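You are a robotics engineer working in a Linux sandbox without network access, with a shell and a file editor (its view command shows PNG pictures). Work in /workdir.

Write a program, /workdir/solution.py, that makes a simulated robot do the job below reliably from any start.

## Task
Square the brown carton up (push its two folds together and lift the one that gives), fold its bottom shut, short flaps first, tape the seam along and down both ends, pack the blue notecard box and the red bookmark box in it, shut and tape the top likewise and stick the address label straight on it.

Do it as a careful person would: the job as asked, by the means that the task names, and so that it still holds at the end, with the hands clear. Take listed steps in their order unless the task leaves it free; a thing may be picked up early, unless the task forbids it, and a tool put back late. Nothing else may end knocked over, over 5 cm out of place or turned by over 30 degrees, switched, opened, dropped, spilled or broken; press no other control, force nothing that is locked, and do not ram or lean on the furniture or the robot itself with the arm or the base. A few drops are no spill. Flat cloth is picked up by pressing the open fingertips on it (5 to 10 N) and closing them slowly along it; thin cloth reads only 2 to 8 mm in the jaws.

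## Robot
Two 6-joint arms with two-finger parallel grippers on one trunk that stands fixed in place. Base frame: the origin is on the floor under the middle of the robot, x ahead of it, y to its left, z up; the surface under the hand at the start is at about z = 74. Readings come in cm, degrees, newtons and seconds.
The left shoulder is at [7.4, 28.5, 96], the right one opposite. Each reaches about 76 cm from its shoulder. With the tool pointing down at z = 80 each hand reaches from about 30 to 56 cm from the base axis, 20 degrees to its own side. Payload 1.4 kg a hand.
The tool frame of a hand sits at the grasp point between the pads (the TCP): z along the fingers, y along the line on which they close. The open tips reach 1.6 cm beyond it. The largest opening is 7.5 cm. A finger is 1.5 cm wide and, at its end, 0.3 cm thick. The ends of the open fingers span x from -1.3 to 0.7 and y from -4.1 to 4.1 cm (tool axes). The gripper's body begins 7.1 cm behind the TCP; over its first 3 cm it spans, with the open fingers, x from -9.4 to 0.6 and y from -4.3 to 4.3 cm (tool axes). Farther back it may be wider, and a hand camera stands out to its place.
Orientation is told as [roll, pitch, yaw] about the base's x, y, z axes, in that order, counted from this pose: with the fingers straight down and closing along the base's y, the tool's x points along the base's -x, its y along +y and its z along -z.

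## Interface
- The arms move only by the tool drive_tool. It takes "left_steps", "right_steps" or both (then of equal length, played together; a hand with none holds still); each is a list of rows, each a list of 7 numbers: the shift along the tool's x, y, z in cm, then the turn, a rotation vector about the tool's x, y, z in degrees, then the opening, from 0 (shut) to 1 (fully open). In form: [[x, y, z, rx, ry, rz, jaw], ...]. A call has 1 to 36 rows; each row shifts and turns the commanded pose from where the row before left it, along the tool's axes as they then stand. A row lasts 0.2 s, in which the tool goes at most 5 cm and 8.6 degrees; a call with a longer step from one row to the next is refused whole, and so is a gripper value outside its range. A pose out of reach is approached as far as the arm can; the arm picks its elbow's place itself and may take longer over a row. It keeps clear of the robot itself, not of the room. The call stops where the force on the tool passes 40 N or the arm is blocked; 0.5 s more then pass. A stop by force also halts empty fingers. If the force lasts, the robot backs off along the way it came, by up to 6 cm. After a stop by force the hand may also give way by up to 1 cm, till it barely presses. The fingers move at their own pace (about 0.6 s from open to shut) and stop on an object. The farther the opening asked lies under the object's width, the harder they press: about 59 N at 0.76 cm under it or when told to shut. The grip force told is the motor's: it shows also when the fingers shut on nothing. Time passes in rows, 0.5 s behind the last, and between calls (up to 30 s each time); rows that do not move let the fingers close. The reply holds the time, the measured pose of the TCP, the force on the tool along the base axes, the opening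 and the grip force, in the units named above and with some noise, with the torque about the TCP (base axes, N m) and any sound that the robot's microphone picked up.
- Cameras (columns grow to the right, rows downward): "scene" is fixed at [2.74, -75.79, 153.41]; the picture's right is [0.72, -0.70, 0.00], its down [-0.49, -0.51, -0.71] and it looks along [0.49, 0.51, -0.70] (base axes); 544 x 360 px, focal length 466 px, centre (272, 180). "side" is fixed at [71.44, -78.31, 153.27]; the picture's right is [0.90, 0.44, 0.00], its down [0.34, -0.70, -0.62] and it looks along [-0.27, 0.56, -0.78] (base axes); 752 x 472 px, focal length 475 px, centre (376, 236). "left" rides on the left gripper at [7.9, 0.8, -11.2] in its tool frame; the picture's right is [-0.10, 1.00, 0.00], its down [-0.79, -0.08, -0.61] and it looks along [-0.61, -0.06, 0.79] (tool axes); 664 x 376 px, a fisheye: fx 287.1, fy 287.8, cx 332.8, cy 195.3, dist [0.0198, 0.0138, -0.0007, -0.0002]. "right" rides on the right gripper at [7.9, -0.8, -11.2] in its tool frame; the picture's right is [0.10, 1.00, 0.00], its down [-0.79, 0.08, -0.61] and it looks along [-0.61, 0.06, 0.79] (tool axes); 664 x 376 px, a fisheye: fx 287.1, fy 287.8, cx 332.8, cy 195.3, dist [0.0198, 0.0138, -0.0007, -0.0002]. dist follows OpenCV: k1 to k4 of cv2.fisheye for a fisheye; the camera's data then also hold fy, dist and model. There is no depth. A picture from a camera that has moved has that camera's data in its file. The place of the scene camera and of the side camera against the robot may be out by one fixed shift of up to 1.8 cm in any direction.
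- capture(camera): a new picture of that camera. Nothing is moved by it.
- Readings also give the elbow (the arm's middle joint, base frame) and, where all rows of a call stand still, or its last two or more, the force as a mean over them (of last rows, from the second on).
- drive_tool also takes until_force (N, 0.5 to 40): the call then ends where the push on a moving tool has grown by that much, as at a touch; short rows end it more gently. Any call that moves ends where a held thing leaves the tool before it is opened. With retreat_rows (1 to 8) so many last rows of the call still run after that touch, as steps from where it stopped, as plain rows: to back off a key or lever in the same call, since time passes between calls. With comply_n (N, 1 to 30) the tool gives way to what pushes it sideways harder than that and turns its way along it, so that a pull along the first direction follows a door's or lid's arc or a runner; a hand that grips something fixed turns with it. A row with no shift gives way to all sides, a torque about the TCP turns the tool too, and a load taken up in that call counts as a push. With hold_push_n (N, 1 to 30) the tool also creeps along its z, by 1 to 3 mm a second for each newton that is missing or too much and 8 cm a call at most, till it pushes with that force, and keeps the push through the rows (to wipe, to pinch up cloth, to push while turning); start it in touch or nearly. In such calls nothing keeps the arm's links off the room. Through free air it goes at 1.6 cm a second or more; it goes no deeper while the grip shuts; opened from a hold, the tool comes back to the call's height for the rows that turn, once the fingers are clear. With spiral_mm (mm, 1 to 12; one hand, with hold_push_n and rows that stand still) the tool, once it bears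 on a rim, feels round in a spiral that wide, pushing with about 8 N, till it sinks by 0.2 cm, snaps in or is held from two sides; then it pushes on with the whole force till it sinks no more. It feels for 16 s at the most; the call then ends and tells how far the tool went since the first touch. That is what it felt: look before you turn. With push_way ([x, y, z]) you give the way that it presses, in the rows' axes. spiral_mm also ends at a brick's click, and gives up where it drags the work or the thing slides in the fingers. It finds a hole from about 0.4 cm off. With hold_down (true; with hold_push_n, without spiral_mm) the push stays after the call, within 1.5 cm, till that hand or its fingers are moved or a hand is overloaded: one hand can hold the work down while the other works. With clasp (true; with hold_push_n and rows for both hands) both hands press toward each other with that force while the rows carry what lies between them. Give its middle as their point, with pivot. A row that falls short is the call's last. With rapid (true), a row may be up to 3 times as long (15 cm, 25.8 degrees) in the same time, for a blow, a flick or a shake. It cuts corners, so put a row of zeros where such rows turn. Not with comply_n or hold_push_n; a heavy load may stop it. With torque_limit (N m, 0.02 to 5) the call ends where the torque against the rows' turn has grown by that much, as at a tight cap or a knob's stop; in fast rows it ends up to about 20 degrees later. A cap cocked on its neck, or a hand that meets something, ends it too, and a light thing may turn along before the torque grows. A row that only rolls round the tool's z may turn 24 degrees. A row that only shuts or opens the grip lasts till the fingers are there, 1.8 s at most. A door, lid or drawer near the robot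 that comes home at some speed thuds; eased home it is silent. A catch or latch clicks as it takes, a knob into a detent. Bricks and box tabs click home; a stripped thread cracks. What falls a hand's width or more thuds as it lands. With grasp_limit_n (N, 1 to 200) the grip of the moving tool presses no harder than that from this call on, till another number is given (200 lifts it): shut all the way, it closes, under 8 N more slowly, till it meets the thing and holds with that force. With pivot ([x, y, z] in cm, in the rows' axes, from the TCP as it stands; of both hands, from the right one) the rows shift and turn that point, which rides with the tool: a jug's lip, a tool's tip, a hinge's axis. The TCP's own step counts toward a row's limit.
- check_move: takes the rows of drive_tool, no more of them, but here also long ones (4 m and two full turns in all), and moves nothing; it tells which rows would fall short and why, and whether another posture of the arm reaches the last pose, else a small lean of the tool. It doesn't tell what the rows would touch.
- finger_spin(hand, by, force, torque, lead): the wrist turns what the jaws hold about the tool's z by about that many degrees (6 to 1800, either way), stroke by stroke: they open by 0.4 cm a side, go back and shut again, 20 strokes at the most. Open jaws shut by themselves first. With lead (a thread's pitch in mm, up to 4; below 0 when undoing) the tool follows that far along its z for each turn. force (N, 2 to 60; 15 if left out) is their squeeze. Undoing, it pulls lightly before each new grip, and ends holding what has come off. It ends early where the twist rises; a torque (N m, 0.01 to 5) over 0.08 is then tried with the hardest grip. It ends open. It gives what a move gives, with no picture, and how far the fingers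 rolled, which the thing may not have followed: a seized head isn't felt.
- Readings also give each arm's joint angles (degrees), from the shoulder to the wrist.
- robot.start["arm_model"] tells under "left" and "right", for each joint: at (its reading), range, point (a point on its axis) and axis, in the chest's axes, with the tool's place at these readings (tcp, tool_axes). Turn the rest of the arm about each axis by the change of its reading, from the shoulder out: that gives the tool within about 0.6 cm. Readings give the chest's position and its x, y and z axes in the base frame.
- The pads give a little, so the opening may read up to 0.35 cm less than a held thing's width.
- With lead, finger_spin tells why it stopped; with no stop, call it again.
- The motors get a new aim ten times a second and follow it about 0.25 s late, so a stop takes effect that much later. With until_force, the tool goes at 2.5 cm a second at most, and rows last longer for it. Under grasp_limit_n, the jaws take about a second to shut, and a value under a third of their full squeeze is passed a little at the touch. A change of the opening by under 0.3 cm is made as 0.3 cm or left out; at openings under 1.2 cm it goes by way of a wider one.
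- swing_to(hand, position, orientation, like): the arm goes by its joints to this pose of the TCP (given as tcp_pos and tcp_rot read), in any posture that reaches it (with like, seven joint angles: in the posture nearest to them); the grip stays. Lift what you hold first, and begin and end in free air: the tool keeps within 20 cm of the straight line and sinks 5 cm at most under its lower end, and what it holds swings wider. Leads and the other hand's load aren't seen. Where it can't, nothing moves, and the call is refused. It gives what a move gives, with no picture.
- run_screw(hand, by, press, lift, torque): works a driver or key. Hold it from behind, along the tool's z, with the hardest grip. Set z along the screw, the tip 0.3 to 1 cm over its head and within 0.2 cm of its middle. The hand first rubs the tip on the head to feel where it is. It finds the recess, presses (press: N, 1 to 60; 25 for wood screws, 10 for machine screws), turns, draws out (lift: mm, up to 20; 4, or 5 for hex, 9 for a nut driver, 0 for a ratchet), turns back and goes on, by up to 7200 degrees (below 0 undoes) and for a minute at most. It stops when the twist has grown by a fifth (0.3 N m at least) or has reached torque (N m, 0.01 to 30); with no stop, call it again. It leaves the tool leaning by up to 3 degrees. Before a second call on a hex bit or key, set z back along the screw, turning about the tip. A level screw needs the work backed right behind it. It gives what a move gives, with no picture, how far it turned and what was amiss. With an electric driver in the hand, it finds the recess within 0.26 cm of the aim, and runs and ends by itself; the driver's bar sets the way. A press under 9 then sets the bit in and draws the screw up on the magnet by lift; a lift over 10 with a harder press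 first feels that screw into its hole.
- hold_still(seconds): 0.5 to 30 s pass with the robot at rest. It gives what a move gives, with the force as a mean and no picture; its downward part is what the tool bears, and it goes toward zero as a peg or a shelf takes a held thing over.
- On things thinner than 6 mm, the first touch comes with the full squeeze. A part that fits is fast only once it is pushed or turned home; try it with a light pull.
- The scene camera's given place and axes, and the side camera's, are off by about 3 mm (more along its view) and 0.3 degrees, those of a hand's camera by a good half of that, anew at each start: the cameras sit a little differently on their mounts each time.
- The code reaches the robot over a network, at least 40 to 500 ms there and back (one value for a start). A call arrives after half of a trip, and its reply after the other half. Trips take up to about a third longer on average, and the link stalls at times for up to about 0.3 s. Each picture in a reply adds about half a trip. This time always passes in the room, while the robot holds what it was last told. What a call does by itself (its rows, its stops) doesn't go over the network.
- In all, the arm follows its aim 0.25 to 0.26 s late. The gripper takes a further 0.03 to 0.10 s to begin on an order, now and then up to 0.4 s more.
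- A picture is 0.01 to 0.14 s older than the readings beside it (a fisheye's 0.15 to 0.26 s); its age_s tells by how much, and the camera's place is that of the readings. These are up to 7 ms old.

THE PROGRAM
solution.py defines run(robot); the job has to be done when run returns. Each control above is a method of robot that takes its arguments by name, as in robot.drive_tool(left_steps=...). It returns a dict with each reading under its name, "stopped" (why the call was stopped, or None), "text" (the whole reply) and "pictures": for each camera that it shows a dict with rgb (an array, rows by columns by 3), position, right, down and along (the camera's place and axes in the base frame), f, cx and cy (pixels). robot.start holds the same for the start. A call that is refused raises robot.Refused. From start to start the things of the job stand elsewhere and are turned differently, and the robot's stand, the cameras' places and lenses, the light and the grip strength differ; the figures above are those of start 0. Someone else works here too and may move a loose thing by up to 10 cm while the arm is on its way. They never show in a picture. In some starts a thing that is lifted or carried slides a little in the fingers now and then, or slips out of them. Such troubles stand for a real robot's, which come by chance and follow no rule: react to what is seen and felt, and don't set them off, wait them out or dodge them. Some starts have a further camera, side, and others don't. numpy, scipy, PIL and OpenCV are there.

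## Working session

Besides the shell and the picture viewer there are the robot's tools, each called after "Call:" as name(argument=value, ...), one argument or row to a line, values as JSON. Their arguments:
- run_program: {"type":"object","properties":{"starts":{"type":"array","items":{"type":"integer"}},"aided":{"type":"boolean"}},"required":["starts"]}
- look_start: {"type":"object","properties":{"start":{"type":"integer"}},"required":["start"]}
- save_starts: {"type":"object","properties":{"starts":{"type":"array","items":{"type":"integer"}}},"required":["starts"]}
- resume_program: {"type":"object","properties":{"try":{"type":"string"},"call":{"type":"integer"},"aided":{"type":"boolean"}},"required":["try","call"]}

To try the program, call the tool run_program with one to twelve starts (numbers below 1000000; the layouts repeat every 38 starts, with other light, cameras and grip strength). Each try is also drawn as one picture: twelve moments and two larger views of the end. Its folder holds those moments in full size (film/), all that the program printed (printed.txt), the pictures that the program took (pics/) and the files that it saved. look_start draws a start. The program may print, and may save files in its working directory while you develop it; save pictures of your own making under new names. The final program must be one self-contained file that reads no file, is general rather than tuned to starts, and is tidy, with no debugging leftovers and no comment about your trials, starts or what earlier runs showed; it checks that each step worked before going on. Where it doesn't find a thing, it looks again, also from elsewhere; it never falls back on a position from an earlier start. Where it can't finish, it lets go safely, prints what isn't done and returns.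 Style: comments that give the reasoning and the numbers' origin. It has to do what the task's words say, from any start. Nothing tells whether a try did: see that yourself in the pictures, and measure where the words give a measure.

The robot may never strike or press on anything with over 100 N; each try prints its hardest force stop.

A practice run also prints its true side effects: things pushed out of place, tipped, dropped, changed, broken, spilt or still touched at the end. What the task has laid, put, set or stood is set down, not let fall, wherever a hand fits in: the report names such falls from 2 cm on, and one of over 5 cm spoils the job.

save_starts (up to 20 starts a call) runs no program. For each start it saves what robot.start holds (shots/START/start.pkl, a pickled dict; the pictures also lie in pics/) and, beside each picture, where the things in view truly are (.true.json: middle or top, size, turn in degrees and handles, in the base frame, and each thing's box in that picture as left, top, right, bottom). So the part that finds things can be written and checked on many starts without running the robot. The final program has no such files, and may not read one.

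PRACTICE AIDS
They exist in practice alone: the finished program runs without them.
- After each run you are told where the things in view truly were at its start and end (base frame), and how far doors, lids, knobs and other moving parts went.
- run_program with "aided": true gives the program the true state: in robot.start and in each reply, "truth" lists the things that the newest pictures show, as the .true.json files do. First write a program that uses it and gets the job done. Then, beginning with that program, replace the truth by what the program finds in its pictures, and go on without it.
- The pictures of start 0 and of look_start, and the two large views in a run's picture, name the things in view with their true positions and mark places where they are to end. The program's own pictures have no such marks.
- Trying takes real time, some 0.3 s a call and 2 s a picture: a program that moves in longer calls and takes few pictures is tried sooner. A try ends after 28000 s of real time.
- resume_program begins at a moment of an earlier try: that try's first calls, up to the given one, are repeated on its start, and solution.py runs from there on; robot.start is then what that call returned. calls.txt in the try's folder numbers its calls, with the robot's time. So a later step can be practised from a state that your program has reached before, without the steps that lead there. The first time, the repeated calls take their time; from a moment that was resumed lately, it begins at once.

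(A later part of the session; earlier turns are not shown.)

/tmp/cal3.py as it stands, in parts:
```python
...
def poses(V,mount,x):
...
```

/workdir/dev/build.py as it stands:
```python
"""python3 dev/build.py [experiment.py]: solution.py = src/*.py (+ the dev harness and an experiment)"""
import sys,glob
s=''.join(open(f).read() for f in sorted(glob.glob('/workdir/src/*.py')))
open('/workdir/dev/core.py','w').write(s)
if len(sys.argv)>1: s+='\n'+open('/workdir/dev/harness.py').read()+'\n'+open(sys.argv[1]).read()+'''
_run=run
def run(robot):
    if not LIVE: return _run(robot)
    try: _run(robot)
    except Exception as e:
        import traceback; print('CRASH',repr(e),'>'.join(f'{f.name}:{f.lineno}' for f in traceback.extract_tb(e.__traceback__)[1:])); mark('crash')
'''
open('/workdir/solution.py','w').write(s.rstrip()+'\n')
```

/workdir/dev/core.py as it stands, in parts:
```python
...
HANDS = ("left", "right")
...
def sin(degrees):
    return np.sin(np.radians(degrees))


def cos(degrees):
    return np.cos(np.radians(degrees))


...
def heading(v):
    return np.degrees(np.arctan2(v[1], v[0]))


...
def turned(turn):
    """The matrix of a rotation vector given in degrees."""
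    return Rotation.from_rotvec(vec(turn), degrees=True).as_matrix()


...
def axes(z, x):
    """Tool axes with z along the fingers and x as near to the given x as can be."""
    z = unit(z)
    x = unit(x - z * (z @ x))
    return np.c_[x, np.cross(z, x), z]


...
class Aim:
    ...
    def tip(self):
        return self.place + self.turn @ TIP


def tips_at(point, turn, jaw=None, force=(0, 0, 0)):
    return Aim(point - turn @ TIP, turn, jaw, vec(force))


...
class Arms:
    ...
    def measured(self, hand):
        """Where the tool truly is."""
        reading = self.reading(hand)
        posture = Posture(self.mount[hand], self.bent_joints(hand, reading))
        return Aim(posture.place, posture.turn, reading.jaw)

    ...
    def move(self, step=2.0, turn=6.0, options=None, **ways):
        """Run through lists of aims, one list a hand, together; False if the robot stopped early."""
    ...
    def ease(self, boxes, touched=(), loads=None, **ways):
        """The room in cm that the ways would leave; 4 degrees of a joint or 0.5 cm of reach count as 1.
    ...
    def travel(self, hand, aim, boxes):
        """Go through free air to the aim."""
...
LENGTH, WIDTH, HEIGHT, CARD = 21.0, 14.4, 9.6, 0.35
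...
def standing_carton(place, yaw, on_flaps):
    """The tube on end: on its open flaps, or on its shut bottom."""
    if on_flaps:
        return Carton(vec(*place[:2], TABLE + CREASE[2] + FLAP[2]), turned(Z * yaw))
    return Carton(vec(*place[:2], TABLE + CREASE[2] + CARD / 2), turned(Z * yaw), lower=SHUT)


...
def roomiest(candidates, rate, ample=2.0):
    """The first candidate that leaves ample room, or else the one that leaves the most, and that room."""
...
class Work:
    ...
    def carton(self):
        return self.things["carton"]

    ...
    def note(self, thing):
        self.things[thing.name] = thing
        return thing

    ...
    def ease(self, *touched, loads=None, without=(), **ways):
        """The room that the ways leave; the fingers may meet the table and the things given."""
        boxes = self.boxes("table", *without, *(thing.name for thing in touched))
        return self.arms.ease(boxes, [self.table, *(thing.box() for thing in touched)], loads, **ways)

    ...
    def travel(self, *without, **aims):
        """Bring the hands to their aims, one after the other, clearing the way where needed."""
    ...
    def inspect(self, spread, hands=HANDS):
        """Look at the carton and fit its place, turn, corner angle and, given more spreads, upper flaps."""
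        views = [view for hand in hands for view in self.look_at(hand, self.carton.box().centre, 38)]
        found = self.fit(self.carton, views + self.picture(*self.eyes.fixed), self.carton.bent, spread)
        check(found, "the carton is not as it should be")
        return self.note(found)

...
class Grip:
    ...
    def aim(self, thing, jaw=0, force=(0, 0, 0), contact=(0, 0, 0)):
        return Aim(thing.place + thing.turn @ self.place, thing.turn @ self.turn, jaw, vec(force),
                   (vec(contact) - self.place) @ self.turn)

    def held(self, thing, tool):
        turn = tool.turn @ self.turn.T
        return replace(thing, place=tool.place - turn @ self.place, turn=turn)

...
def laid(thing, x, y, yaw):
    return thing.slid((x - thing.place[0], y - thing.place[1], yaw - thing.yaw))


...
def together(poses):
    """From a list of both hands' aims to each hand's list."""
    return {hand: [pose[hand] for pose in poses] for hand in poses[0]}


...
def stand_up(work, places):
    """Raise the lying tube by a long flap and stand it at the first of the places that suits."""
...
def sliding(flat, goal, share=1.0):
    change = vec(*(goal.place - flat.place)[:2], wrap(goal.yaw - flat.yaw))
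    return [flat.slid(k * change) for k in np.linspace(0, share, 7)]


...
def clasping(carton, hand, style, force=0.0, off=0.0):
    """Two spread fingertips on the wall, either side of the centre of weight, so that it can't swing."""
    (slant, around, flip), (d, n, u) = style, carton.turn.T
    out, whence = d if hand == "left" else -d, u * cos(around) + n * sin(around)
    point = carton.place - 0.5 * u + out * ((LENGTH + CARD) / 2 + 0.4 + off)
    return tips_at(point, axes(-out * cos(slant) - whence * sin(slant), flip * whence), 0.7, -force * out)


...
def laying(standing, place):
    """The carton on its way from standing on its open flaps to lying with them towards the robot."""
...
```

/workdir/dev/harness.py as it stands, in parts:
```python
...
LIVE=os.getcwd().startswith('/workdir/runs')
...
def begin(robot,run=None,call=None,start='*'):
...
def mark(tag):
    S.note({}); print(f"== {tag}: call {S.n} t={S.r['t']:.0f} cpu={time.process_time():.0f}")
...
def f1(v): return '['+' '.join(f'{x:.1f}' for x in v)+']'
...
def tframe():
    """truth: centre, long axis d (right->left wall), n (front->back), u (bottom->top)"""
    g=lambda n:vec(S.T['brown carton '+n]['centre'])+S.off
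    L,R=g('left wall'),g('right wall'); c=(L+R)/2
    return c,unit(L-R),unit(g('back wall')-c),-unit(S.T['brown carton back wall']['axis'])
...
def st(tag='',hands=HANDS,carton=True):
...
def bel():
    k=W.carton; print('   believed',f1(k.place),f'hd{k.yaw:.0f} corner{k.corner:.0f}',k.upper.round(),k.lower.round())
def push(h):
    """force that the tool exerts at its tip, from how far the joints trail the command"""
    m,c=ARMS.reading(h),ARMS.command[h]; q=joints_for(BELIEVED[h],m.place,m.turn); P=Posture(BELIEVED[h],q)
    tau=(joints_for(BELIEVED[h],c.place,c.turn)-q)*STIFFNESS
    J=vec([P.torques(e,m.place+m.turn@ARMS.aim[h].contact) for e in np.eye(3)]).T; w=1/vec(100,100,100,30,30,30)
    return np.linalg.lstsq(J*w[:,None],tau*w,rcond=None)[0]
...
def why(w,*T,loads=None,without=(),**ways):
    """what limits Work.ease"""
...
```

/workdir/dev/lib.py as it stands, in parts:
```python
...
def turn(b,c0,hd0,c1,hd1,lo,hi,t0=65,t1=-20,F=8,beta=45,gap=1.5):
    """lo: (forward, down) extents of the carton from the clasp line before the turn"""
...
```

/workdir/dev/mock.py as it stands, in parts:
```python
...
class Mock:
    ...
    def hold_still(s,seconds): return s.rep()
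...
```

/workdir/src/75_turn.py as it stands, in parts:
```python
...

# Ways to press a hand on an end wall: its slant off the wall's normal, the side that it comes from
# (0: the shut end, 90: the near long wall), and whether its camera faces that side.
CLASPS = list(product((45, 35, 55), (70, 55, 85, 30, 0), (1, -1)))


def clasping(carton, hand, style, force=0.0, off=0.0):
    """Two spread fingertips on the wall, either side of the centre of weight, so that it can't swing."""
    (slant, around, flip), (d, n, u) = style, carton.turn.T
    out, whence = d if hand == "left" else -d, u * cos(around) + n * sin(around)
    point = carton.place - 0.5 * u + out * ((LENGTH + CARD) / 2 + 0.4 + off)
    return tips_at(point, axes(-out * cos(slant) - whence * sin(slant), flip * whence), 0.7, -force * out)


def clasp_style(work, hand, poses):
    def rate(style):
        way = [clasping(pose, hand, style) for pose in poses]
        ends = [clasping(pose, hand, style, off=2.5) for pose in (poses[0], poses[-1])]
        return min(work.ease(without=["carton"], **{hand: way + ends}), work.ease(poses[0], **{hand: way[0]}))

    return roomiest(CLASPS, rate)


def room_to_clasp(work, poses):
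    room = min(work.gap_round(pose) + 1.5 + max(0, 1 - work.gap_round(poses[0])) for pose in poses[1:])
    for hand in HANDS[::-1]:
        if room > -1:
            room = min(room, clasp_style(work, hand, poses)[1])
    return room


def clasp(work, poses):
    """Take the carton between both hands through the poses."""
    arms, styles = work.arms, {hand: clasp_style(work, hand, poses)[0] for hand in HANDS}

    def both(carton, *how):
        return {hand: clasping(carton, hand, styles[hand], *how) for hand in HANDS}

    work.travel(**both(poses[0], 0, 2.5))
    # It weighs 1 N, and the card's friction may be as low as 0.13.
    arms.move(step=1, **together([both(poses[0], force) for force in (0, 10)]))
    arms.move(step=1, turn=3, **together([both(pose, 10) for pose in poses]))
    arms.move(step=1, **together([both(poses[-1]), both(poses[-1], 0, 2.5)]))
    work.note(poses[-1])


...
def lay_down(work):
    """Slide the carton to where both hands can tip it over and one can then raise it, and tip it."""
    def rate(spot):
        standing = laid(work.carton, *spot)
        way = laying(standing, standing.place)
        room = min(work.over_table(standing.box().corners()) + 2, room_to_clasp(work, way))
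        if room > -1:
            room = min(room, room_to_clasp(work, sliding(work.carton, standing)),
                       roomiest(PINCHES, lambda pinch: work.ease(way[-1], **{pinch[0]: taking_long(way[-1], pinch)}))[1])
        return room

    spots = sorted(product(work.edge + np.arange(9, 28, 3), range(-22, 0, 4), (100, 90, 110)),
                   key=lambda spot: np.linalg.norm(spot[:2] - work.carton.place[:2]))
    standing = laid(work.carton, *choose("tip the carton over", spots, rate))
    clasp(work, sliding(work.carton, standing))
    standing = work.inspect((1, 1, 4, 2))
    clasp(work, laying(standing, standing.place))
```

Call:
resume_program(
  try="072_start5",
  call=252,
  aided=true,
)

```text
start 5: the program ran to its end; ended at 682 s after 53 calls; force stops 0; side effects: order carton right is still touched; order carton left is still touched; picture: runs/073_start5/film.png
truly, at the start (base frame, cm): brown carton middle [44.4, -9.5, 74.2], turned -79.0 degrees; blue notecard box middle [39.5, 9.6, 75.6], turned -91.0 degrees; brown carton inside top [40.3, -10.3, 81.6], turned -79.0 degrees; red bookmark box middle [42.5, 21.4, 75.3], turned -135.0 degrees; address label middle [55.1, 14.3, 81.5], turned -114.0 degrees; brown carton left bottom flap middle [35.8, -7.9, 74.8], turned to 0.0 degrees (shut 90.0, open 0.0); brown carton front bottom flap middle [36.1, -11.2, 74.2], turned to 0.0 degrees (shut 90.0, open 0.0); brown carton left wall middle [43.8, -6.3, 74.8], turned to 2.0 degrees (shut 90.0, open 0.0); brown carton back bottom flap middle [38.9, -25.4, 75.1], turned to 0.0 degrees (shut 90.0, open 0.0); brown carton right bottom flap middle [39.9, -28.5, 74.4], turned to -0.0 degrees (shut 90.0, open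 0.0); brown carton back wall middle [47.2, -23.7, 75.1], turned to 178.0 degrees (shut 90.0, open 0.0); brown carton left top flap middle [51.7, -4.8, 74.8], turned to 0.0 degrees (shut 90.0, open 0.0); brown carton front top flap middle [52.8, -7.9, 74.2], turned to 0.0 degrees (shut 90.0, open 0.0); brown carton right wall middle [47.8, -27.0, 74.4], turned to 2.0 degrees (shut 90.0, open 0.0); brown carton back top flap middle [55.5, -22.1, 75.1], turned to 0.0 degrees (shut 90.0, open 0.0); teal stream sample card middle [50.1, 73.2, 75.7], turned -89.0 degrees
truly, at the end (base frame, cm): brown carton middle [41.1, -14.4, 86.1], turned -91.0 degrees; blue notecard box middle [49.6, 28.0, 75.6], turned -135.0 degrees; brown carton inside top [48.6, -14.5, 90.3], turned -91.0 degrees; red bookmark box middle [42.5, 21.4, 75.3], turned -135.0 degrees; address label middle [55.1, 14.3, 81.5], turned -114.0 degrees; brown carton right wall middle [48.3, -25.5, 86.1], turned to 87.3 degrees (shut 90.0, open 0.0); brown carton left bottom flap middle [48.6, -7.9, 90.5], turned to 89.8 degrees (shut 90.0, open 0.0); brown carton left wall middle [48.8, -4.2, 86.1], turned to 87.3 degrees (shut 90.0, open 0.0); brown carton right top flap middle [48.3, -25.5, 78.0], turned to 0.0 degrees (shut 90.0, open 0.0); brown carton right bottom flap middle [48.6, -21.9, 90.5], turned to 89.8 degrees (shut 90.0, open 0.0); brown carton front bottom flap middle [44.9, -14.4, 90.9], turned to 90.2 degrees (shut 90.0, open 0.0); brown carton back bottom flap middle [52.3, -15.3, 90.9], turned to 90.2 degrees (shut 90.0, open 0.0); brown carton left top flap middle [48.8, -4.3, 78.0], turned to 2.0 degrees (shut 90.0, open 0.0); brown carton front top flap middle [41.0, -14.4, 77.6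], turned to -1.2 degrees (shut 90.0, open 0.0); brown carton back wall middle [56.0, -15.3, 86.1], turned to 92.7 degrees (shut 90.0, open 0.0); brown carton back top flap middle [55.4, -15.3, 77.6], turned to 9.0 degrees (shut 90.0, open 0.0)
truly, parts that move: brown carton left bottom flap turns from 90 (shut) to 0 (open) degrees: 0 at the start, -6.9 to 146.8 on the way, 89.8 at the end; brown carton front bottom flap turns from 90 (shut) to 0 (open) degrees: 0 at the start, 0 to 90.3 on the way, 90.2 at the end; brown carton left wall turns from 90 (shut) to 0 (open) degrees: 2 at the start, 2 to 102.7 on the way, 87.3 at the end; brown carton back bottom flap turns from 90 (shut) to 0 (open) degrees: 0 at the start, -27.7 to 90.3 on the way, 90.2 at the end; brown carton right bottom flap turns from 90 (shut) to 0 (open) degrees: -0 at the start, -0 to 145.2 on the way, 89.8 at the end; brown carton back wall turns from 90 (shut) to 0 (open) degrees: 178 at the start, 77.3 to 178 on the way, 92.7 at the end; brown carton left top flap turns from 90 (shut) to 0 (open) degrees: 0 at the start, 0 to 15.2 on the way, 2 at the end; brown carton front top flap turns from 90 (shut) to 0 (open) degrees: 0 at the start, -1.2 to 2.3 on the way, -1.2 at the end
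```

```bash
cd /workdir && ./lg
```

```text
--- 073_start5
> {'left': (45, 55, -1), 'right': (55, 70, 1)}
#255  c[40.7 -13.4 86.1] hd128 l[0 0.4 0.1] r[0.3 0.1 0.2]
#256 [40.9 -13.5 86.2] c[41.7 -13.0 86.1] hd116 l[0 0.5 -0.1] r[0.3 0.2 -0.1]
#257 [40.9 -13.8 86.2] c[43.6 -13.0 86.1] hd104 l[0.2 0.5 -0.4] r[0.2 0.1 0]
#258 [41.0 -14.0 86.2] c[45.5 -13.7 86.1] hd92 l[0.2 0.4 0] r[0.2 0.2 0]
== seen: call 268 t=596
> {'left': (45, 70, -1), 'right': (45, 85, 1)}
jaw 0.7 10 {'left': (45, 70, -1), 'right': (45, 85, 1)}
#272  c[45.1 -14.0 86.2] hd95 l[0.1 0.3 0] r[0.2 0.2 0.2]
#273  c[44.9 -14.0 86.2] hd95 l[0.2 0.3 0.1] r[0.2 0.1 -0.2]
jaw 0 10 {'left': (45, 70, -1), 'right': (45, 85, 1)}
#277  c[45.3 -14.2 86.1] hd98 l[0.1 0.1 0.5] r[0.3 -0.1 0.1]
#278  c[45.1 -14.2 86.6] hd97 dz0.03 th91 l[-0.1 0.1 -0.7] r[0.2 -0.1 -0.3]
jaw 0.7 16 {'left': (45, 70, -1), 'right': (45, 85, 1)}
#282  c[44.5 -14.2 86.1] hd95 l[0.1 0.1 0.5] r[0.1 0.1 0.2]
#283  c[44.6 -14.1 86.3] hd95 l[0.1 0.1 -0.2] r[0.1 0.1 -0.2]
jaw 0.7 10 {'left': (35, 70, -1), 'right': (35, 70, 1)}
#287  c[44.2 -14.1 86.2] hd96 l[0.1 0.1 0.5] r[0 0.1 0]
#288  c[44.3 -14.1 87.8] hd95 l[0.4 0.1 0.1] r[0 0.1 -0.3]
jaw 0.7 10 {'left': (55, 70, -1), 'right': (55, 70, 1)}
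#292  c[46.0 -14.7 86.4] hd103 dz0.03 l[-0.1 -0.3 0.7] r[0.9 -0.6 0.3]
#293  c[46.0 -14.5 87.0] hd103 dz0.05 th92 l[-0.1 -0.2 -0.3] r[0.7 -0.6 -0.2]
#297  c[45.6 -14.1 86.1] hd95 l[0.2 0.2 0.5] r[0.1 0.1 0.2]
#298 [45.6 -14.1 87.7] c[45.7 -14.0 87.2] hd94 th91 l[0.3 0.2 0] r[-0.1 0.1 -0.3]
#299 [45.6 -14.1 89.2] c[45.6 -14.1 88.7] hd94 th106 l[0.2 0.2 -0.1] r[-0.1 0.1 -0.3]
#300 [45.6 -14.1 89.8] c[44.7 -14.2 86.1] hd97 l[-0.4 0 -0.5] r[0.3 0.1 0]
#301 [45.6 -14.1 89.3] c[44.9 -14.4 86.1] hd97 l[-0.4 -0.2 0.3] r[0.4 -0.1 0.1]
#302 [45.6 -14.1 88.0] c[45.7 -14.4 86.1] hd96 l[0.6 -0.1 1.9] r[0.7 -0.2 1.0]
#303 [45.6 -14.1 85.8] c[46.8 -14.8 86.1] hd95 l[2.0 -0.7 4.4] r[0.5 -0.7 -0.2]
#304 [45.6 -14.1 82.9] c[48.4 -14.9 86.1] hd89 l[4.5 -1.2 7.7] r[0.1 -0.7 0]
#305 [45.6 -14.1 81.4] c[48.6 -14.9 86.1] hd89 l[4.8 -1.3 9.2] r[0.1 -0.7 0.2]
```

```bash
cd /workdir && cat > x/e.py <<'EOF'
def s2(tag=''):
    c,d,n,u=tframe(); return f'c{f1(c)} hd{heading(d):.0f} dz{d[2]*21:.1f} th{np.degrees(np.arctan2(-u[2],u@np.cross(d,Z))):.0f} '
def run(robot):
    w=begin(robot,73,268,5); c0=c=w.carton; A=w.arms
    def both(carton,sty,roll,jaw,F=0,off=0,dn=0,du=0):
        o={}
        for h in HANDS:
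            a=clasping(carton,h,sty[h],F,off); o[h]=tips_at(a.tip+dn*carton.turn[:,1]+du*Z,a.turn@turned(Z*roll[h]),jaw,a.force)
        return o
    def S_(s,a=70,l=-1,r=1): return {'left':(s,a,l),'right':(s,a,r)}
    R0={'left':0,'right':0}
    for sty,roll,jaw,F,dn,du in((S_(35),R0,.7,10,0,0),(S_(25,50),R0,.7,10,0,0),(S_(35),R0,0,10,0,0),(S_(45),R0,.7,4,0,0),(S_(45),R0,.7,10,0,0),(S_(45),R0,0,4,0,0),
                          (S_(45,50,1,1),{'left':90,'right':-90},0,10,0,0),(S_(45,50,1,1),{'left':90,'right':-90},0,4,0,0),(S_(45,20,1,1),R0,.9,10,0,-1),(S_(45,20,1,1),R0,.9,4,0,-1)):
        if LIVE:
            p,d,n,u=tframe(); c=w.note(laid(c0,p[0],p[1],heading(d)))
        b=lambda k,F=0,off=0: both(k,sty,roll,jaw,F,off,dn,du)
        e=w.ease(without=['carton'],**b(c,0,1.5))
        if e<0: print('>skip',sty,roll,e,why(w,without=['carton'],**b(c,0,1.5))); continue
        w.travel(**b(c,0,2.5)); up=replace(c,place=c.place+2*Z)
        A.move(step=1,**together([b(c,f) for f in(0,F)])); o=s2()
        A.move(step=.5,**b(up,F)); o+='> '+s2(); A.reply=S.hold_still(seconds=3); o+='> '+s2()
        print(sty['left'],roll['left'],jaw,F,o)
        A.move(step=.5,**b(c,F))
        A.move(step=1,**b(c,0,2.5))
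EOF
python3 dev/build.py x/e.py && python3 dev/mock.py 5
```

```text
5 ok 56c 380r 0p 1s >skip {'left': (45, 20, 1), 'right': (45, 20, 1)} {'left': 0, 'right': 0} -5.118991138129086 lJ6=-118@0:-0.1 lb18-label@0:4.7 >skip {'left': (45, 20, 1), 'right': (45, 20, 1)} {'left': 0, 'right': 0} -5.118991138129086 lJ6=-118@0:-0.1 lb18-label@0:4.7
```

```bash
cd /workdir && sed -i 's/S_(45,20,1,1)/S_(45,20,-1,1)/g' x/e.py && python3 dev/build.py x/e.py && python3 dev/mock.py 5
```

```text
5 ok 70c 474r 0p 2s
```

Call:
resume_program(
  try="073_start5",
  call=268,
  aided=true,
)

```text
start 5: the program ran to its end; ended at 781 s after 70 calls; force stops 0; side effects: none; picture: runs/074_start5/film.png
truly, at the start (base frame, cm): brown carton middle [44.4, -9.5, 74.2], turned -79.0 degrees; blue notecard box middle [39.5, 9.6, 75.6], turned -91.0 degrees; brown carton inside top [40.3, -10.3, 81.6], turned -79.0 degrees; red bookmark box middle [42.5, 21.4, 75.3], turned -135.0 degrees; address label middle [55.1, 14.3, 81.5], turned -114.0 degrees; brown carton left bottom flap middle [35.8, -7.9, 74.8], turned to 0.0 degrees (shut 90.0, open 0.0); brown carton front bottom flap middle [36.1, -11.2, 74.2], turned to 0.0 degrees (shut 90.0, open 0.0); brown carton left wall middle [43.8, -6.3, 74.8], turned to 2.0 degrees (shut 90.0, open 0.0); brown carton back bottom flap middle [38.9, -25.4, 75.1], turned to 0.0 degrees (shut 90.0, open 0.0); brown carton right bottom flap middle [39.9, -28.5, 74.4], turned to -0.0 degrees (shut 90.0, open 0.0); brown carton back wall middle [47.2, -23.7, 75.1], turned to 178.0 degrees (shut 90.0, open 0.0); brown carton left top flap middle [51.7, -4.8, 74.8], turned to 0.0 degrees (shut 90.0, open 0.0); brown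 carton front top flap middle [52.8, -7.9, 74.2], turned to 0.0 degrees (shut 90.0, open 0.0); brown carton right wall middle [47.8, -27.0, 74.4], turned to 2.0 degrees (shut 90.0, open 0.0); brown carton back top flap middle [55.5, -22.1, 75.1], turned to 0.0 degrees (shut 90.0, open 0.0); teal stream sample card middle [50.1, 73.2, 75.7], turned -89.0 degrees
truly, at the end (base frame, cm): brown carton middle [34.8, -16.2, 86.1], turned -71.0 degrees; blue notecard box middle [49.6, 28.0, 75.6], turned -135.0 degrees; brown carton inside top [41.8, -13.8, 90.4], turned -71.0 degrees; red bookmark box middle [42.5, 21.4, 75.3], turned -135.0 degrees; address label middle [55.1, 14.3, 81.5], turned -114.0 degrees; brown carton right wall middle [45.4, -24.2, 86.1], turned to 87.3 degrees (shut 90.0, open 0.0); brown carton left wall middle [38.5, -4.0, 86.1], turned to 87.3 degrees (shut 90.0, open 0.0); brown carton right bottom flap middle [44.4, -20.7, 90.6], turned to 89.7 degrees (shut 90.0, open 0.0); brown carton left top flap middle [38.5, -4.1, 78.0], turned to 2.0 degrees (shut 90.0, open 0.0); brown carton left bottom flap middle [39.5, -7.5, 90.6], turned to 89.7 degrees (shut 90.0, open 0.0); brown carton right top flap middle [45.4, -24.2, 78.0], turned to 0.0 degrees (shut 90.0, open 0.0); brown carton back bottom flap middle [45.6, -13.2, 91.0], turned to 90.1 degrees (shut 90.0, open 0.0); brown carton front bottom flap middle [38.3, -15.0, 91.0], turned to 90.1 degrees (shut 90.0, open 0.0); brown carton back wall middle [49.1, -12.0, 86.1], turned to 92.7 degrees (shut 90.0, open 0.0); brown carton front top flap middle [34.8, -16.2, 77.6], turned to 0.6 degrees (shut 90.0, open 0.0); brown carton back top flap middle [49.0, -12.0, 77.6], turned to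 0.9 degrees (shut 90.0, open 0.0)
truly, parts that move: brown carton left bottom flap turns from 90 (shut) to 0 (open) degrees: 0 at the start, 0 to 90 on the way, 89.7 at the end; brown carton front bottom flap turns from 90 (shut) to 0 (open) degrees: 0 at the start, 0 to 90.3 on the way, 90.1 at the end; brown carton left wall turns from 90 (shut) to 0 (open) degrees: 2 at the start, 2 to 87.4 on the way, 87.3 at the end; brown carton back bottom flap turns from 90 (shut) to 0 (open) degrees: 0 at the start, 0 to 90.3 on the way, 90.1 at the end; brown carton right bottom flap turns from 90 (shut) to 0 (open) degrees: -0 at the start, -0 to 90 on the way, 89.7 at the end; brown carton back wall turns from 90 (shut) to 0 (open) degrees: 178 at the start, 92.6 to 178 on the way, 92.7 at the end; brown carton left top flap turns from 90 (shut) to 0 (open) degrees: 0 at the start, 0 to 2 on the way, 2 at the end; brown carton front top flap turns from 90 (shut) to 0 (open) degrees: 0 at the start, 0 to 1.3 on the way, 0.6 at the end
```

```bash
cd /workdir && ./lg
```

```text
--- 074_start5
(35, 70, -1) 0 0.7 10 c[45.7 -14.1 86.2] hd92 dz-0.2 > c[45.8 -14.1 87.7] hd92 dz-0.2 th91 > c[45.8 -14.1 87.7] hd92 dz-0.2 th91 
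(25, 50, -1) 0 0.7 10 c[45.1 -14.1 86.3] hd94 dz-0.4 > c[45.0 -14.1 87.8] hd93 dz-0.5 th91 > c[45.0 -14.1 87.8] hd93 dz-0.5 th91 
(35, 70, -1) 0 0 10 c[44.7 -14.1 86.1] hd94 dz0 > c[44.7 -14.1 87.5] hd95 dz-1.1 th91 > c[44.7 -14.1 87.5] hd95 dz-1.1 th91 
(45, 70, -1) 0 0.7 4 c[43.9 -14.2 86.2] hd97 dz0 > c[44.1 -14.2 87.8] hd97 dz-0.2 th90 > c[44.1 -14.2 87.8] hd97 dz-0.2 th90 
(45, 70, -1) 0 0.7 10 c[43.3 -14.0 86.2] hd98 dz-0.1 th89 > c[43.5 -14.1 87.8] hd98 dz-0.1 > c[43.5 -14.1 87.8] hd98 dz-0.1 th90 
(45, 70, -1) 0 0 4 c[43.0 -14.5 86.1] hd101 dz0 > c[43.0 -14.3 86.1] hd102 dz0 th90 > c[43.0 -14.3 86.1] hd102 dz0 th90 
(45, 50, 1) 90 0 10 c[42.9 -14.2 86.2] hd103 dz-0.2 > c[42.8 -14.1 87.7] hd103 dz-0.5 th90 > c[42.8 -14.1 87.7] hd103 dz-0.5 th90 
(45, 50, 1) 90 0 4 c[42.3 -14.0 86.2] hd103 dz-0.1 > c[42.1 -13.9 87.7] hd103 dz-0.5 th90 > c[42.1 -13.9 87.7] hd103 dz-0.5 th90 
(45, 20, -1) 0 0.9 10 c[42.0 -14.1 86.1] hd106 dz0 > c[42.0 -14.1 86.1] hd105 dz0 th90 > c[42.0 -14.1 86.1] hd105 dz0 th90 
(45, 20, -1) 0 0.9 4 c[42.0 -14.2 86.1] hd109 dz0 > c[41.9 -14.1 86.1] hd109 dz0 th90 > c[41.9 -14.1 86.1] hd109 dz0 th90 
```

```bash
cd /workdir
cat > x/e.py <<'EOF'
def run(robot):
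    w=begin(robot,72,252,5); c=w.carton; A=w.arms
    for c in (c,laid(c,42,-22,128),laid(c,45,-14,122)):
      way=sliding(c,laid(c,41,-14,95))
      for h in HANDS:
        o=[]
        for s,a,roll in product((25,35,45),(0,30,60,90),(0,90,180,270)):
            f=lambda p,off=0:(lambda k:tips_at(k.tip,k.turn@turned(Z*roll),.7*(roll%180==0)))(clasping(p,h,(s,a,1),0,off))
            e=min(w.ease(without=['carton'],**{h:[f(p) for p in way]+[f(c,2.5)]}),w.ease(c,**{h:f(c)}))
            if e>1: o.append(f'{s},{a},{roll}:{e:.0f}')
        print(h,' '.join(o))
    for yaw in (80,90,100,110):
      for x,y in product((36,41,46),(-20,-12,-4)):
        k=laid(c,x,y,yaw); way=laying(k,k.place); o=[]
        for h in HANDS:
            best=max((min(w.ease(without=['carton'],**{h:[clasping(p,h,s) for p in way]}),w.ease(k,**{h:clasping(k,h,s)})),s) for s in product((35,),(50,60,70,80),(1,-1)))
            o.append(f'{best[0]:.0f}:{best[1][1]*best[1][2]}')
        print(f'({x},{y},{yaw})',*o,end='; ')
      print()
EOF
python3 dev/build.py x/e.py && python3 dev/mock.py 5 -v
```

```text
left 25,0,90:2 25,0,180:6 25,30,180:5 35,0,90:4 35,0,180:6 35,30,180:6 45,0,90:6 45,0,180:6 45,30,180:5 45,60,180:2
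right 45,60,0:2 45,60,270:3
left 25,0,90:3 25,0,180:6 25,30,180:5 25,60,90:1 35,0,90:5 35,0,180:6 35,30,180:6 45,0,90:7 45,0,180:7 45,30,90:1 45,30,180:5 45,60,180:2
right 
left 25,0,90:5 25,0,180:8 25,30,90:5 25,30,180:7 25,60,90:3 25,60,180:1 35,0,90:7 35,0,180:7 35,30,90:5 35,30,180:6 35,60,90:5 35,60,180:3 45,0,90:7 45,0,180:7 45,30,90:5 45,30,180:5 45,60,90:4 45,60,180:4
right 45,60,0:2 45,60,270:4
(36,-20,80) 5:-60 1:80; (36,-12,80) 5:-60 4:50; (36,-4,80) 4:-60 2:50; (41,-20,80) 3:-70 1:80; (41,-12,80) 2:-70 5:60; (41,-4,80) 2:-70 4:50; (46,-20,80) 1:-80 1:80; (46,-12,80) -1:-80 4:70; (46,-4,80) 0:-70 4:-60; 
(36,-20,90) 6:-50 0:80; (36,-12,90) 5:-50 3:70; (36,-4,90) 3:-50 5:60; (41,-20,90) 6:-50 0:80; (41,-12,90) 4:-60 4:80; (41,-4,90) 4:-60 4:60; (46,-20,90) 3:-70 -5:80; (46,-12,90) 2:-70 3:80; (46,-4,90) 1:-70 5:70; 
(36,-20,100) 5:-50 -0:80; (36,-12,100) 5:-50 2:70; (36,-4,100) 2:-50 5:70; (41,-20,100) 6:-50 -7:80; (41,-12,100) 6:-50 2:80; (41,-4,100) 4:-50 4:80; (46,-20,100) 6:-50 -13:80; (46,-12,100) 3:-60 -6:80; (46,-4,100) 2:-60 2:80; 
(36,-20,110) 3:-50 -9:80; (36,-12,110) 3:-50 0:80; (36,-4,110) 1:-50 2:80; (41,-20,110) 6:-50 -14:80; (41,-12,110) 6:-50 -8:80; (41,-4,110) 3:-50 -5:80; (46,-20,110) 6:-50 -14:70; (46,-12,110) 5:-60 -12:80; (46,-4,110) 3:-50 -11:80; 
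5 ok 0c 0r 0p 2s
```

```bash
cd /workdir && python3 - <<'EOF'
p='src/75_turn.py'; s=open(p).read()
a=s.index('# Ways to press'); b=s.index('def room_to_clasp')
s=s[:a]+'''# Ways to press a hand on an end wall: its slant off the wall's normal, the side that it comes from
# (0: the shut end, 90: the near long wall), and its roll. Only the very ends of the fingers have
# much friction, so to lift the carton the slant must stay under 40 degrees.
GRIPPING = list(product([35], (60, 70, 50, 80, 30, 0), (0, 180)))
# To slide the carton it is enough that the left hand grips and the right one presses it against that.
BACKING = list(product((45, 55, 65), (60, 80), [270]))


def clasping(carton, hand, style, force=0.0, off=0.0):
    """Fingertips on the wall at the centre of weight; spread, they keep the carton from swinging."""
    (slant, around, roll), (d, n, u) = style, carton.turn.T
    out, whence = d if hand == "left" else -d, u * cos(around) + n * sin(around)
    point = carton.place - 0.5 * u + out * ((LENGTH + CARD) / 2 + 0.4 + off)
    return tips_at(point, axes(-out * cos(slant) - whence * sin(slant), whence) @ turned(Z * roll),
                   0.7 * (style in GRIPPING), -force * out)


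def clasp_style(work, hand, poses):
    def rate(style):
        way = [clasping(pose, hand, style) for pose in poses]
        ends = [clasping(pose, hand, style, off=2.5) for pose in (poses[0], poses[-1])]
        return min(work.ease(without=["carton"], **{hand: way + ends}), work.ease(poses[0], **{hand: way[0]}))

    slides = np.isclose(poses[0].place[2], poses[-1].place[2])
    return roomiest(GRIPPING + BACKING * (slides and hand == "right"), rate)


'''+s[b:]
s=s.replace("    # It weighs 1 N, and the card's friction may be as low as 0.13.\n","    # It weighs 1 N; 8 N gives friction to spare and leaves the walls flat.\n").replace("(0, 10)]","(0, 8)]").replace("both(pose, 10)","both(pose, 8)").replace("bool(slides","(slides").replace('BACKING * (slides and hand == "right")','BACKING * int(slides and hand == "right")')
s=s.replace("(100, 90, 110)","(95, 85, 105)").replace("standing = work.inspect((1, 1, 4, 2))","standing = work.inspect((2, 2, 4, 2))")
open(p,'w').write(s)
EOF
cat >> dev/harness.py <<'EOF'
def s2(tag=''):
    if not LIVE: return
    c,d,n,u=tframe(); print(f'#{S.n}',tag,f'c{f1(c)} hd{heading(d):.0f} dz{d[2]*21:.1f} th{np.degrees(np.arctan2(-u[2],u@np.cross(d,Z))):.0f}')
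EOF
cat > x/e.py <<'EOF'
def run(robot):
    w=begin(robot,72,252,5); c=w.carton; A=w.arms
    global clasp
    cl=clasp
    def clasp(w,poses):
        print('>',[clasp_style(w,h,poses) for h in HANDS]); cl(w,poses); bel(); s2()
    lay_down(w); w.inspect((1,1,4,2)); bel(); s2(); mark('lying')
    stand_up(w,[standing_carton((x,y),yaw,False) for x,y,yaw in product((38,35,41),(-6,-10),(100,90))]); bel(); s2()
    w.inspect((1,1,4,2,5,5,5,5)); bel(); st(hands=()); mark('upright')
EOF
python3 dev/build.py x/e.py && python3 dev/mock.py 5
```

```text
5 ok 25c 405r 12p 3s > [((35, 50, 180), np.float64(2.8924378823886663)), ((45, 60, 270), np.float64(2.8349710691267163))] > [((35, 60, 180), np.float64(3.114040587538088)), ((35, 60, 0), np.float64(3.3637171860089907))]
```

Call:
resume_program(
  try="072_start5",
  call=252,
  aided=true,
)

```text
start 5: the program ran to its end; ended at 641 s after 29 calls; force stops 0; side effects: none; picture: runs/075_start5/film.png
truly, at the start (base frame, cm): brown carton middle [44.4, -9.5, 74.2], turned -79.0 degrees; blue notecard box middle [39.5, 9.6, 75.6], turned -91.0 degrees; brown carton inside top [40.3, -10.3, 81.6], turned -79.0 degrees; red bookmark box middle [42.5, 21.4, 75.3], turned -135.0 degrees; address label middle [55.1, 14.3, 81.5], turned -114.0 degrees; brown carton left bottom flap middle [35.8, -7.9, 74.8], turned to 0.0 degrees (shut 90.0, open 0.0); brown carton front bottom flap middle [36.1, -11.2, 74.2], turned to 0.0 degrees (shut 90.0, open 0.0); brown carton left wall middle [43.8, -6.3, 74.8], turned to 2.0 degrees (shut 90.0, open 0.0); brown carton back bottom flap middle [38.9, -25.4, 75.1], turned to 0.0 degrees (shut 90.0, open 0.0); brown carton right bottom flap middle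 [39.9, -28.5, 74.4], turned to -0.0 degrees (shut 90.0, open 0.0); brown carton back wall middle [47.2, -23.7, 75.1], turned to 178.0 degrees (shut 90.0, open 0.0); brown carton left top flap middle [51.7, -4.8, 74.8], turned to 0.0 degrees (shut 90.0, open 0.0); brown carton front top flap middle [52.8, -7.9, 74.2], turned to 0.0 degrees (shut 90.0, open 0.0); brown carton right wall middle [47.8, -27.0, 74.4], turned to 2.0 degrees (shut 90.0, open 0.0); brown carton back top flap middle [55.5, -22.1, 75.1], turned to 0.0 degrees (shut 90.0, open 0.0); teal stream sample card middle [50.1, 73.2, 75.7], turned -89.0 degrees
truly, at the end (base frame, cm): brown carton middle [32.7, -9.8, 86.1], turned -89.0 degrees; blue notecard box middle [49.6, 28.0, 75.6], turned -135.0 degrees; brown carton inside top [40.1, -9.7, 90.4], turned -89.0 degrees; red bookmark box middle [42.5, 21.4, 75.3], turned -135.0 degrees; address label middle [55.1, 14.3, 81.5], turned -114.0 degrees; brown carton left bottom flap middle [39.9, -3.0, 90.6], turned to 89.9 degrees (shut 90.0, open 0.0); brown carton front bottom flap middle [36.4, -9.7, 90.9], turned to 90.3 degrees (shut 90.0, open 0.0); brown carton left wall middle [40.0, 0.7, 86.1], turned to 87.3 degrees (shut 90.0, open 0.0); brown carton right bottom flap middle [40.4, -17.0, 90.6], turned to 89.9 degrees (shut 90.0, open 0.0); brown carton back bottom flap middle [43.9, -10.2, 90.9], turned to 90.3 degrees (shut 90.0, open 0.0); brown carton right wall middle [40.3, -20.7, 86.1], turned to 87.3 degrees (shut 90.0, open 0.0); brown carton back wall middle [47.6, -10.2, 86.1], turned to 92.7 degrees (shut 90.0, open 0.0); brown carton left top flap middle [40.0, 0.6, 78.0], turned to 2.0 degrees (shut 90.0, open 0.0);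 brown carton front top flap middle [32.7, -9.8, 77.6], turned to 0.7 degrees (shut 90.0, open 0.0); brown carton right top flap middle [40.3, -20.7, 78.0], turned to 0.0 degrees (shut 90.0, open 0.0); brown carton back top flap middle [47.5, -10.2, 77.6], turned to 1.3 degrees (shut 90.0, open 0.0)
truly, parts that move: brown carton left bottom flap turns from 90 (shut) to 0 (open) degrees: 0 at the start, 0 to 90 on the way, 89.9 at the end; brown carton front bottom flap turns from 90 (shut) to 0 (open) degrees: 0 at the start, 0 to 90.3 on the way, 90.3 at the end; brown carton left wall turns from 90 (shut) to 0 (open) degrees: 2 at the start, 2 to 87.4 on the way, 87.3 at the end; brown carton back bottom flap turns from 90 (shut) to 0 (open) degrees: 0 at the start, 0 to 90.3 on the way, 90.3 at the end; brown carton right bottom flap turns from 90 (shut) to 0 (open) degrees: -0 at the start, -0 to 90 on the way, 89.9 at the end; brown carton back wall turns from 90 (shut) to 0 (open) degrees: 178 at the start, 92.6 to 178 on the way, 92.7 at the end; brown carton left top flap turns from 90 (shut) to 0 (open) degrees: 0 at the start, 0 to 2 on the way, 2 at the end; brown carton front top flap turns from 90 (shut) to 0 (open) degrees: 0 at the start, 0 to 1.3 on the way, 0.7 at the end
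```

```bash
cd /workdir && ./lg
```

```text
--- 075_start5
> [((35, 50, 180), (2.8924378823886663)), ((45, 60, 270), (2.8349710691267163))]
   believed [40.7 -10 86.2] hd85 corner93 [90 90 90 90] [0 0 0 0]
#257  c[40.1 -10 86.1] hd88 dz0.0
> [((35, 60, 180), (3.7659814245100525)), ((35, 60, 0), (2.297385386364482))]
   believed [40.1 -10.1 81.4] hd88 corner90 [90 90 90 90] [0 0 0 0]
#272  c[40.2 -10.1 86.1] hd91 dz0.0
CRASH Failed('the carton is not as it should be') run:2105>inspect:1119>check:972
== crash: call 281 t=640
```

```bash
cd /workdir && cat > x/e.py <<'EOF'
def run(robot):
    w=begin(robot,73,268,5); c0=c=w.carton; A=w.arms
    for s,a,roll,jaw,F,dn,du in((35,60,0,.7,8,0,0),(35,60,0,0,8,0,0),(35,60,0,0,8,4.5,0),(35,60,0,0,8,-4.5,0),(35,60,0,0,8,0,-2),(35,60,0,0,8,0,3.5),(35,60,0,0,16,4.5,0),(35,60,0,.13,8,4.5,0),
             (25,50,0,0,8,4.5,0),(15,50,0,0,8,4.5,0),(45,60,0,0,8,4.5,0),
             (45,50,90,0,8,0,0),(45,50,90,0,8,4.5,0),(35,50,90,0,8,4.5,0),(25,50,90,0,8,4.5,0),(55,60,90,0,8,4.5,0),(40,50,45,0,8,4.5,0)):
        if LIVE:
            p,d,n,u=tframe(); c=w.note(laid(c0,p[0],p[1],heading(d)))
        def b(F=0,off=0,down=0):
            o={}
            for h in HANDS:
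                k=clasping(c,h,(s,a,180-roll if h=='left' else -roll),F,off); o[h]=tips_at(k.tip+dn*c.turn[:,1]+(du+.5-down)*Z,k.turn,jaw,k.force)
            return o
        e=w.ease(without=['carton'],**b(0,1.5))
        if e<0: print('>skip',s,a,roll,dn,du,why(w,without=['carton'],**b(0,1.5))); continue
        A.move(**b(0,2.5)) if 'last' in locals() and abs(last-roll)<1 else w.travel(**b(0,2.5)); last=roll
        A.move(step=1,**together([b(f) for f in(0,F)])); o=''
        for down in(0,1,2.5):
            if down: A.move(step=.5,**b(F,0,down))
            o+=' |'+''.join(f' {push(h)[2]:.1f}({ARMS.measured(h).tip[2]-A.aim[h].tip[2]:.1f})' for h in HANDS)
        print((s,a,roll,jaw,F,dn,du),o,f'hd{c.yaw:.0f}')
        A.move(step=1,**b(F)); A.move(step=1,**b(0,2.5))
EOF
python3 dev/build.py x/e.py && python3 dev/mock.py 5
```

```text
5 ok 99c 561r 0p 1s >skip 15 50 0 4.5 0 rb10-tape gu@0:-1.0 rJ4=92@0:-0.9
```

Call:
resume_program(
  try="073_start5",
  call=268,
  aided=true,
)

```text
start 5: the program ran to its end; ended at 767 s after 87 calls; force stops 0; side effects: none; picture: runs/076_start5/film.png
truly, at the start (base frame, cm): brown carton middle [44.4, -9.5, 74.2], turned -79.0 degrees; blue notecard box middle [39.5, 9.6, 75.6], turned -91.0 degrees; brown carton inside top [40.3, -10.3, 81.6], turned -79.0 degrees; red bookmark box middle [42.5, 21.4, 75.3], turned -135.0 degrees; address label middle [55.1, 14.3, 81.5], turned -114.0 degrees; brown carton left bottom flap middle [35.8, -7.9, 74.8], turned to 0.0 degrees (shut 90.0, open 0.0); brown carton front bottom flap middle [36.1, -11.2, 74.2], turned to 0.0 degrees (shut 90.0, open 0.0); brown carton left wall middle [43.8, -6.3, 74.8], turned to 2.0 degrees (shut 90.0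, open 0.0); brown carton back bottom flap middle [38.9, -25.4, 75.1], turned to 0.0 degrees (shut 90.0, open 0.0); brown carton right bottom flap middle [39.9, -28.5, 74.4], turned to -0.0 degrees (shut 90.0, open 0.0); brown carton back wall middle [47.2, -23.7, 75.1], turned to 178.0 degrees (shut 90.0, open 0.0); brown carton left top flap middle [51.7, -4.8, 74.8], turned to 0.0 degrees (shut 90.0, open 0.0); brown carton front top flap middle [52.8, -7.9, 74.2], turned to 0.0 degrees (shut 90.0, open 0.0); brown carton right wall middle [47.8, -27.0, 74.4], turned to 2.0 degrees (shut 90.0, open 0.0); brown carton back top flap middle [55.5, -22.1, 75.1], turned to 0.0 degrees (shut 90.0, open 0.0); teal stream sample card middle [50.1, 73.2, 75.7], turned -89.0 degrees
truly, at the end (base frame, cm): brown carton middle [31.3, -16.4, 86.1], turned -74.0 degrees; blue notecard box middle [49.6, 28.0, 75.6], turned -135.0 degrees; brown carton inside top [38.5, -14.3, 90.4], turned -74.0 degrees; red bookmark box middle [42.5, 21.4, 75.3], turned -135.0 degrees; address label middle [55.1, 14.3, 81.5], turned -114.0 degrees; brown carton right wall middle [41.5, -24.9, 86.1], turned to 87.3 degrees (shut 90.0, open 0.0); brown carton left wall middle [35.6, -4.4, 86.1], turned to 87.3 degrees (shut 90.0, open 0.0); brown carton right bottom flap middle [40.7, -21.3, 90.6], turned to 89.7 degrees (shut 90.0, open 0.0); brown carton left bottom flap middle [36.5, -8.0, 90.6], turned to 89.7 degrees (shut 90.0, open 0.0); brown carton right top flap middle [41.5, -24.9, 78.0], turned to 0.0 degrees (shut 90.0, open 0.0); brown carton left top flap middle [35.6, -4.5, 78.0], turned to 2.0 degrees (shut 90.0, open 0.0); brown carton front bottom flap middle [34.9, -15.4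, 91.0], turned to 90.1 degrees (shut 90.0, open 0.0); brown carton back bottom flap middle [42.2, -13.9, 91.0], turned to 90.1 degrees (shut 90.0, open 0.0); brown carton front top flap middle [31.3, -16.4, 77.6], turned to -0.4 degrees (shut 90.0, open 0.0); brown carton back wall middle [45.8, -12.9, 86.1], turned to 92.7 degrees (shut 90.0, open 0.0); brown carton back top flap middle [45.7, -12.9, 77.6], turned to 0.9 degrees (shut 90.0, open 0.0)
truly, parts that move: brown carton left bottom flap turns from 90 (shut) to 0 (open) degrees: 0 at the start, 0 to 90 on the way, 89.7 at the end; brown carton front bottom flap turns from 90 (shut) to 0 (open) degrees: 0 at the start, 0 to 90.3 on the way, 90.1 at the end; brown carton left wall turns from 90 (shut) to 0 (open) degrees: 2 at the start, 2 to 87.4 on the way, 87.3 at the end; brown carton back bottom flap turns from 90 (shut) to 0 (open) degrees: 0 at the start, 0 to 90.3 on the way, 90.1 at the end; brown carton right bottom flap turns from 90 (shut) to 0 (open) degrees: -0 at the start, -0 to 90 on the way, 89.7 at the end; brown carton back wall turns from 90 (shut) to 0 (open) degrees: 178 at the start, 92.6 to 178 on the way, 92.7 at the end; brown carton left top flap turns from 90 (shut) to 0 (open) degrees: 0 at the start, 0 to 2 on the way, 2 at the end; brown carton front top flap turns from 90 (shut) to 0 (open) degrees: 0 at the start, -5.7 to 1.2 on the way, -0.4 at the end
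```

```bash
cd /workdir && ./lg
```

```text
--- 076_start5
(35, 60, 0, 0.7, 8, 0, 0)  | -0.7(0.5) -0.6(0.2) | -2.6(1.5) -2.1(1.0) | -4.7(3.0) -5.3(2.4) hd92
(35, 60, 0, 0, 8, 0, 0)  | -1.4(0.4) -0.1(0) | -2.7(1.4) -2.0(0.9) | -3.2(2.9) -5.3(2.4) hd93
(35, 60, 0, 0, 8, 4.5, 0)  | -1.5(0.4) 0.1(0) | -2.1(1.4) -1.8(0.9) | -3.7(2.9) -5.2(2.4) hd94
(35, 60, 0, 0, 8, -4.5, 0)  | -0.9(0.5) -0.1(-0.1) | -2.0(1.5) -1.8(0.8) | -3.7(3.0) -4.8(2.3) hd94
(35, 60, 0, 0, 8, 0, -2)  | -1.6(0.4) -0.1(0.0) | -2.9(1.4) -1.8(0.9) | -4.0(2.9) -5.0(2.4) hd95
(35, 60, 0, 0, 8, 0, 3.5)  | -1.2(0.3) -0.2(0.1) | -2.1(1.3) -2.1(1.1) | -3.3(2.8) -5.2(2.5) hd96
(35, 60, 0, 0, 16, 4.5, 0)  | -1.0(0.3) 0.4(0) | -1.9(1.2) -1.1(0.8) | -2.4(2.8) -4.0(2.3) hd96
(35, 60, 0, 0.13, 8, 4.5, 0)  | -1.7(0.3) 0.9(-0.1) | -2.9(1.3) -1.1(0.8) | -4.1(2.8) -4.0(2.3) hd98
(25, 50, 0, 0, 8, 4.5, 0)  | -1.4(0.4) 1.1(-0.2) | -2.6(1.4) -1.2(0.8) | -4.4(2.9) -4.4(2.2) hd99
>skip 15 50 0 4.5 0 rJ4=103@0:-3.7 rb10-tape gu@0:-0.6
(45, 60, 0, 0, 8, 4.5, 0)  | -0.3(0) -0.1(0.1) | -0.3(0.1) -0.2(0.2) | -1.1(0.2) -0.2(0.2) hd100
(45, 50, 90, 0, 8, 0, 0)  | -2.3(0.5) 0.5(0.1) | -4.0(1.5) -2.0(1.0) | -6.0(2.6) -2.0(1.1) hd102
(45, 50, 90, 0, 8, 4.5, 0)  | -2.0(0.4) 1.0(0.1) | -3.4(1.3) -1.1(0.7) | -5.3(2.3) -1.6(0.9) hd103
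(35, 50, 90, 0, 8, 4.5, 0)  | -1.6(0.4) 1.0(0.1) | -2.5(1.2) 0.1(0.3) | -2.5(1.6) 0.2(0.2) hd104
>skip 25 50 90 4.5 0 rJ4=92@0:-0.9 lb17-trunk@0:1.6
>skip 55 60 90 4.5 0 lb17-trunk@0:-1.2 rJ5=62@0:6.5
(40, 50, 45, 0, 8, 4.5, 0)  | -0.2(0.2) 0.7(0.1) | -2.9(1.1) 0.8(0) | -2.6(1.4) -0.2(0.3) hd106
```

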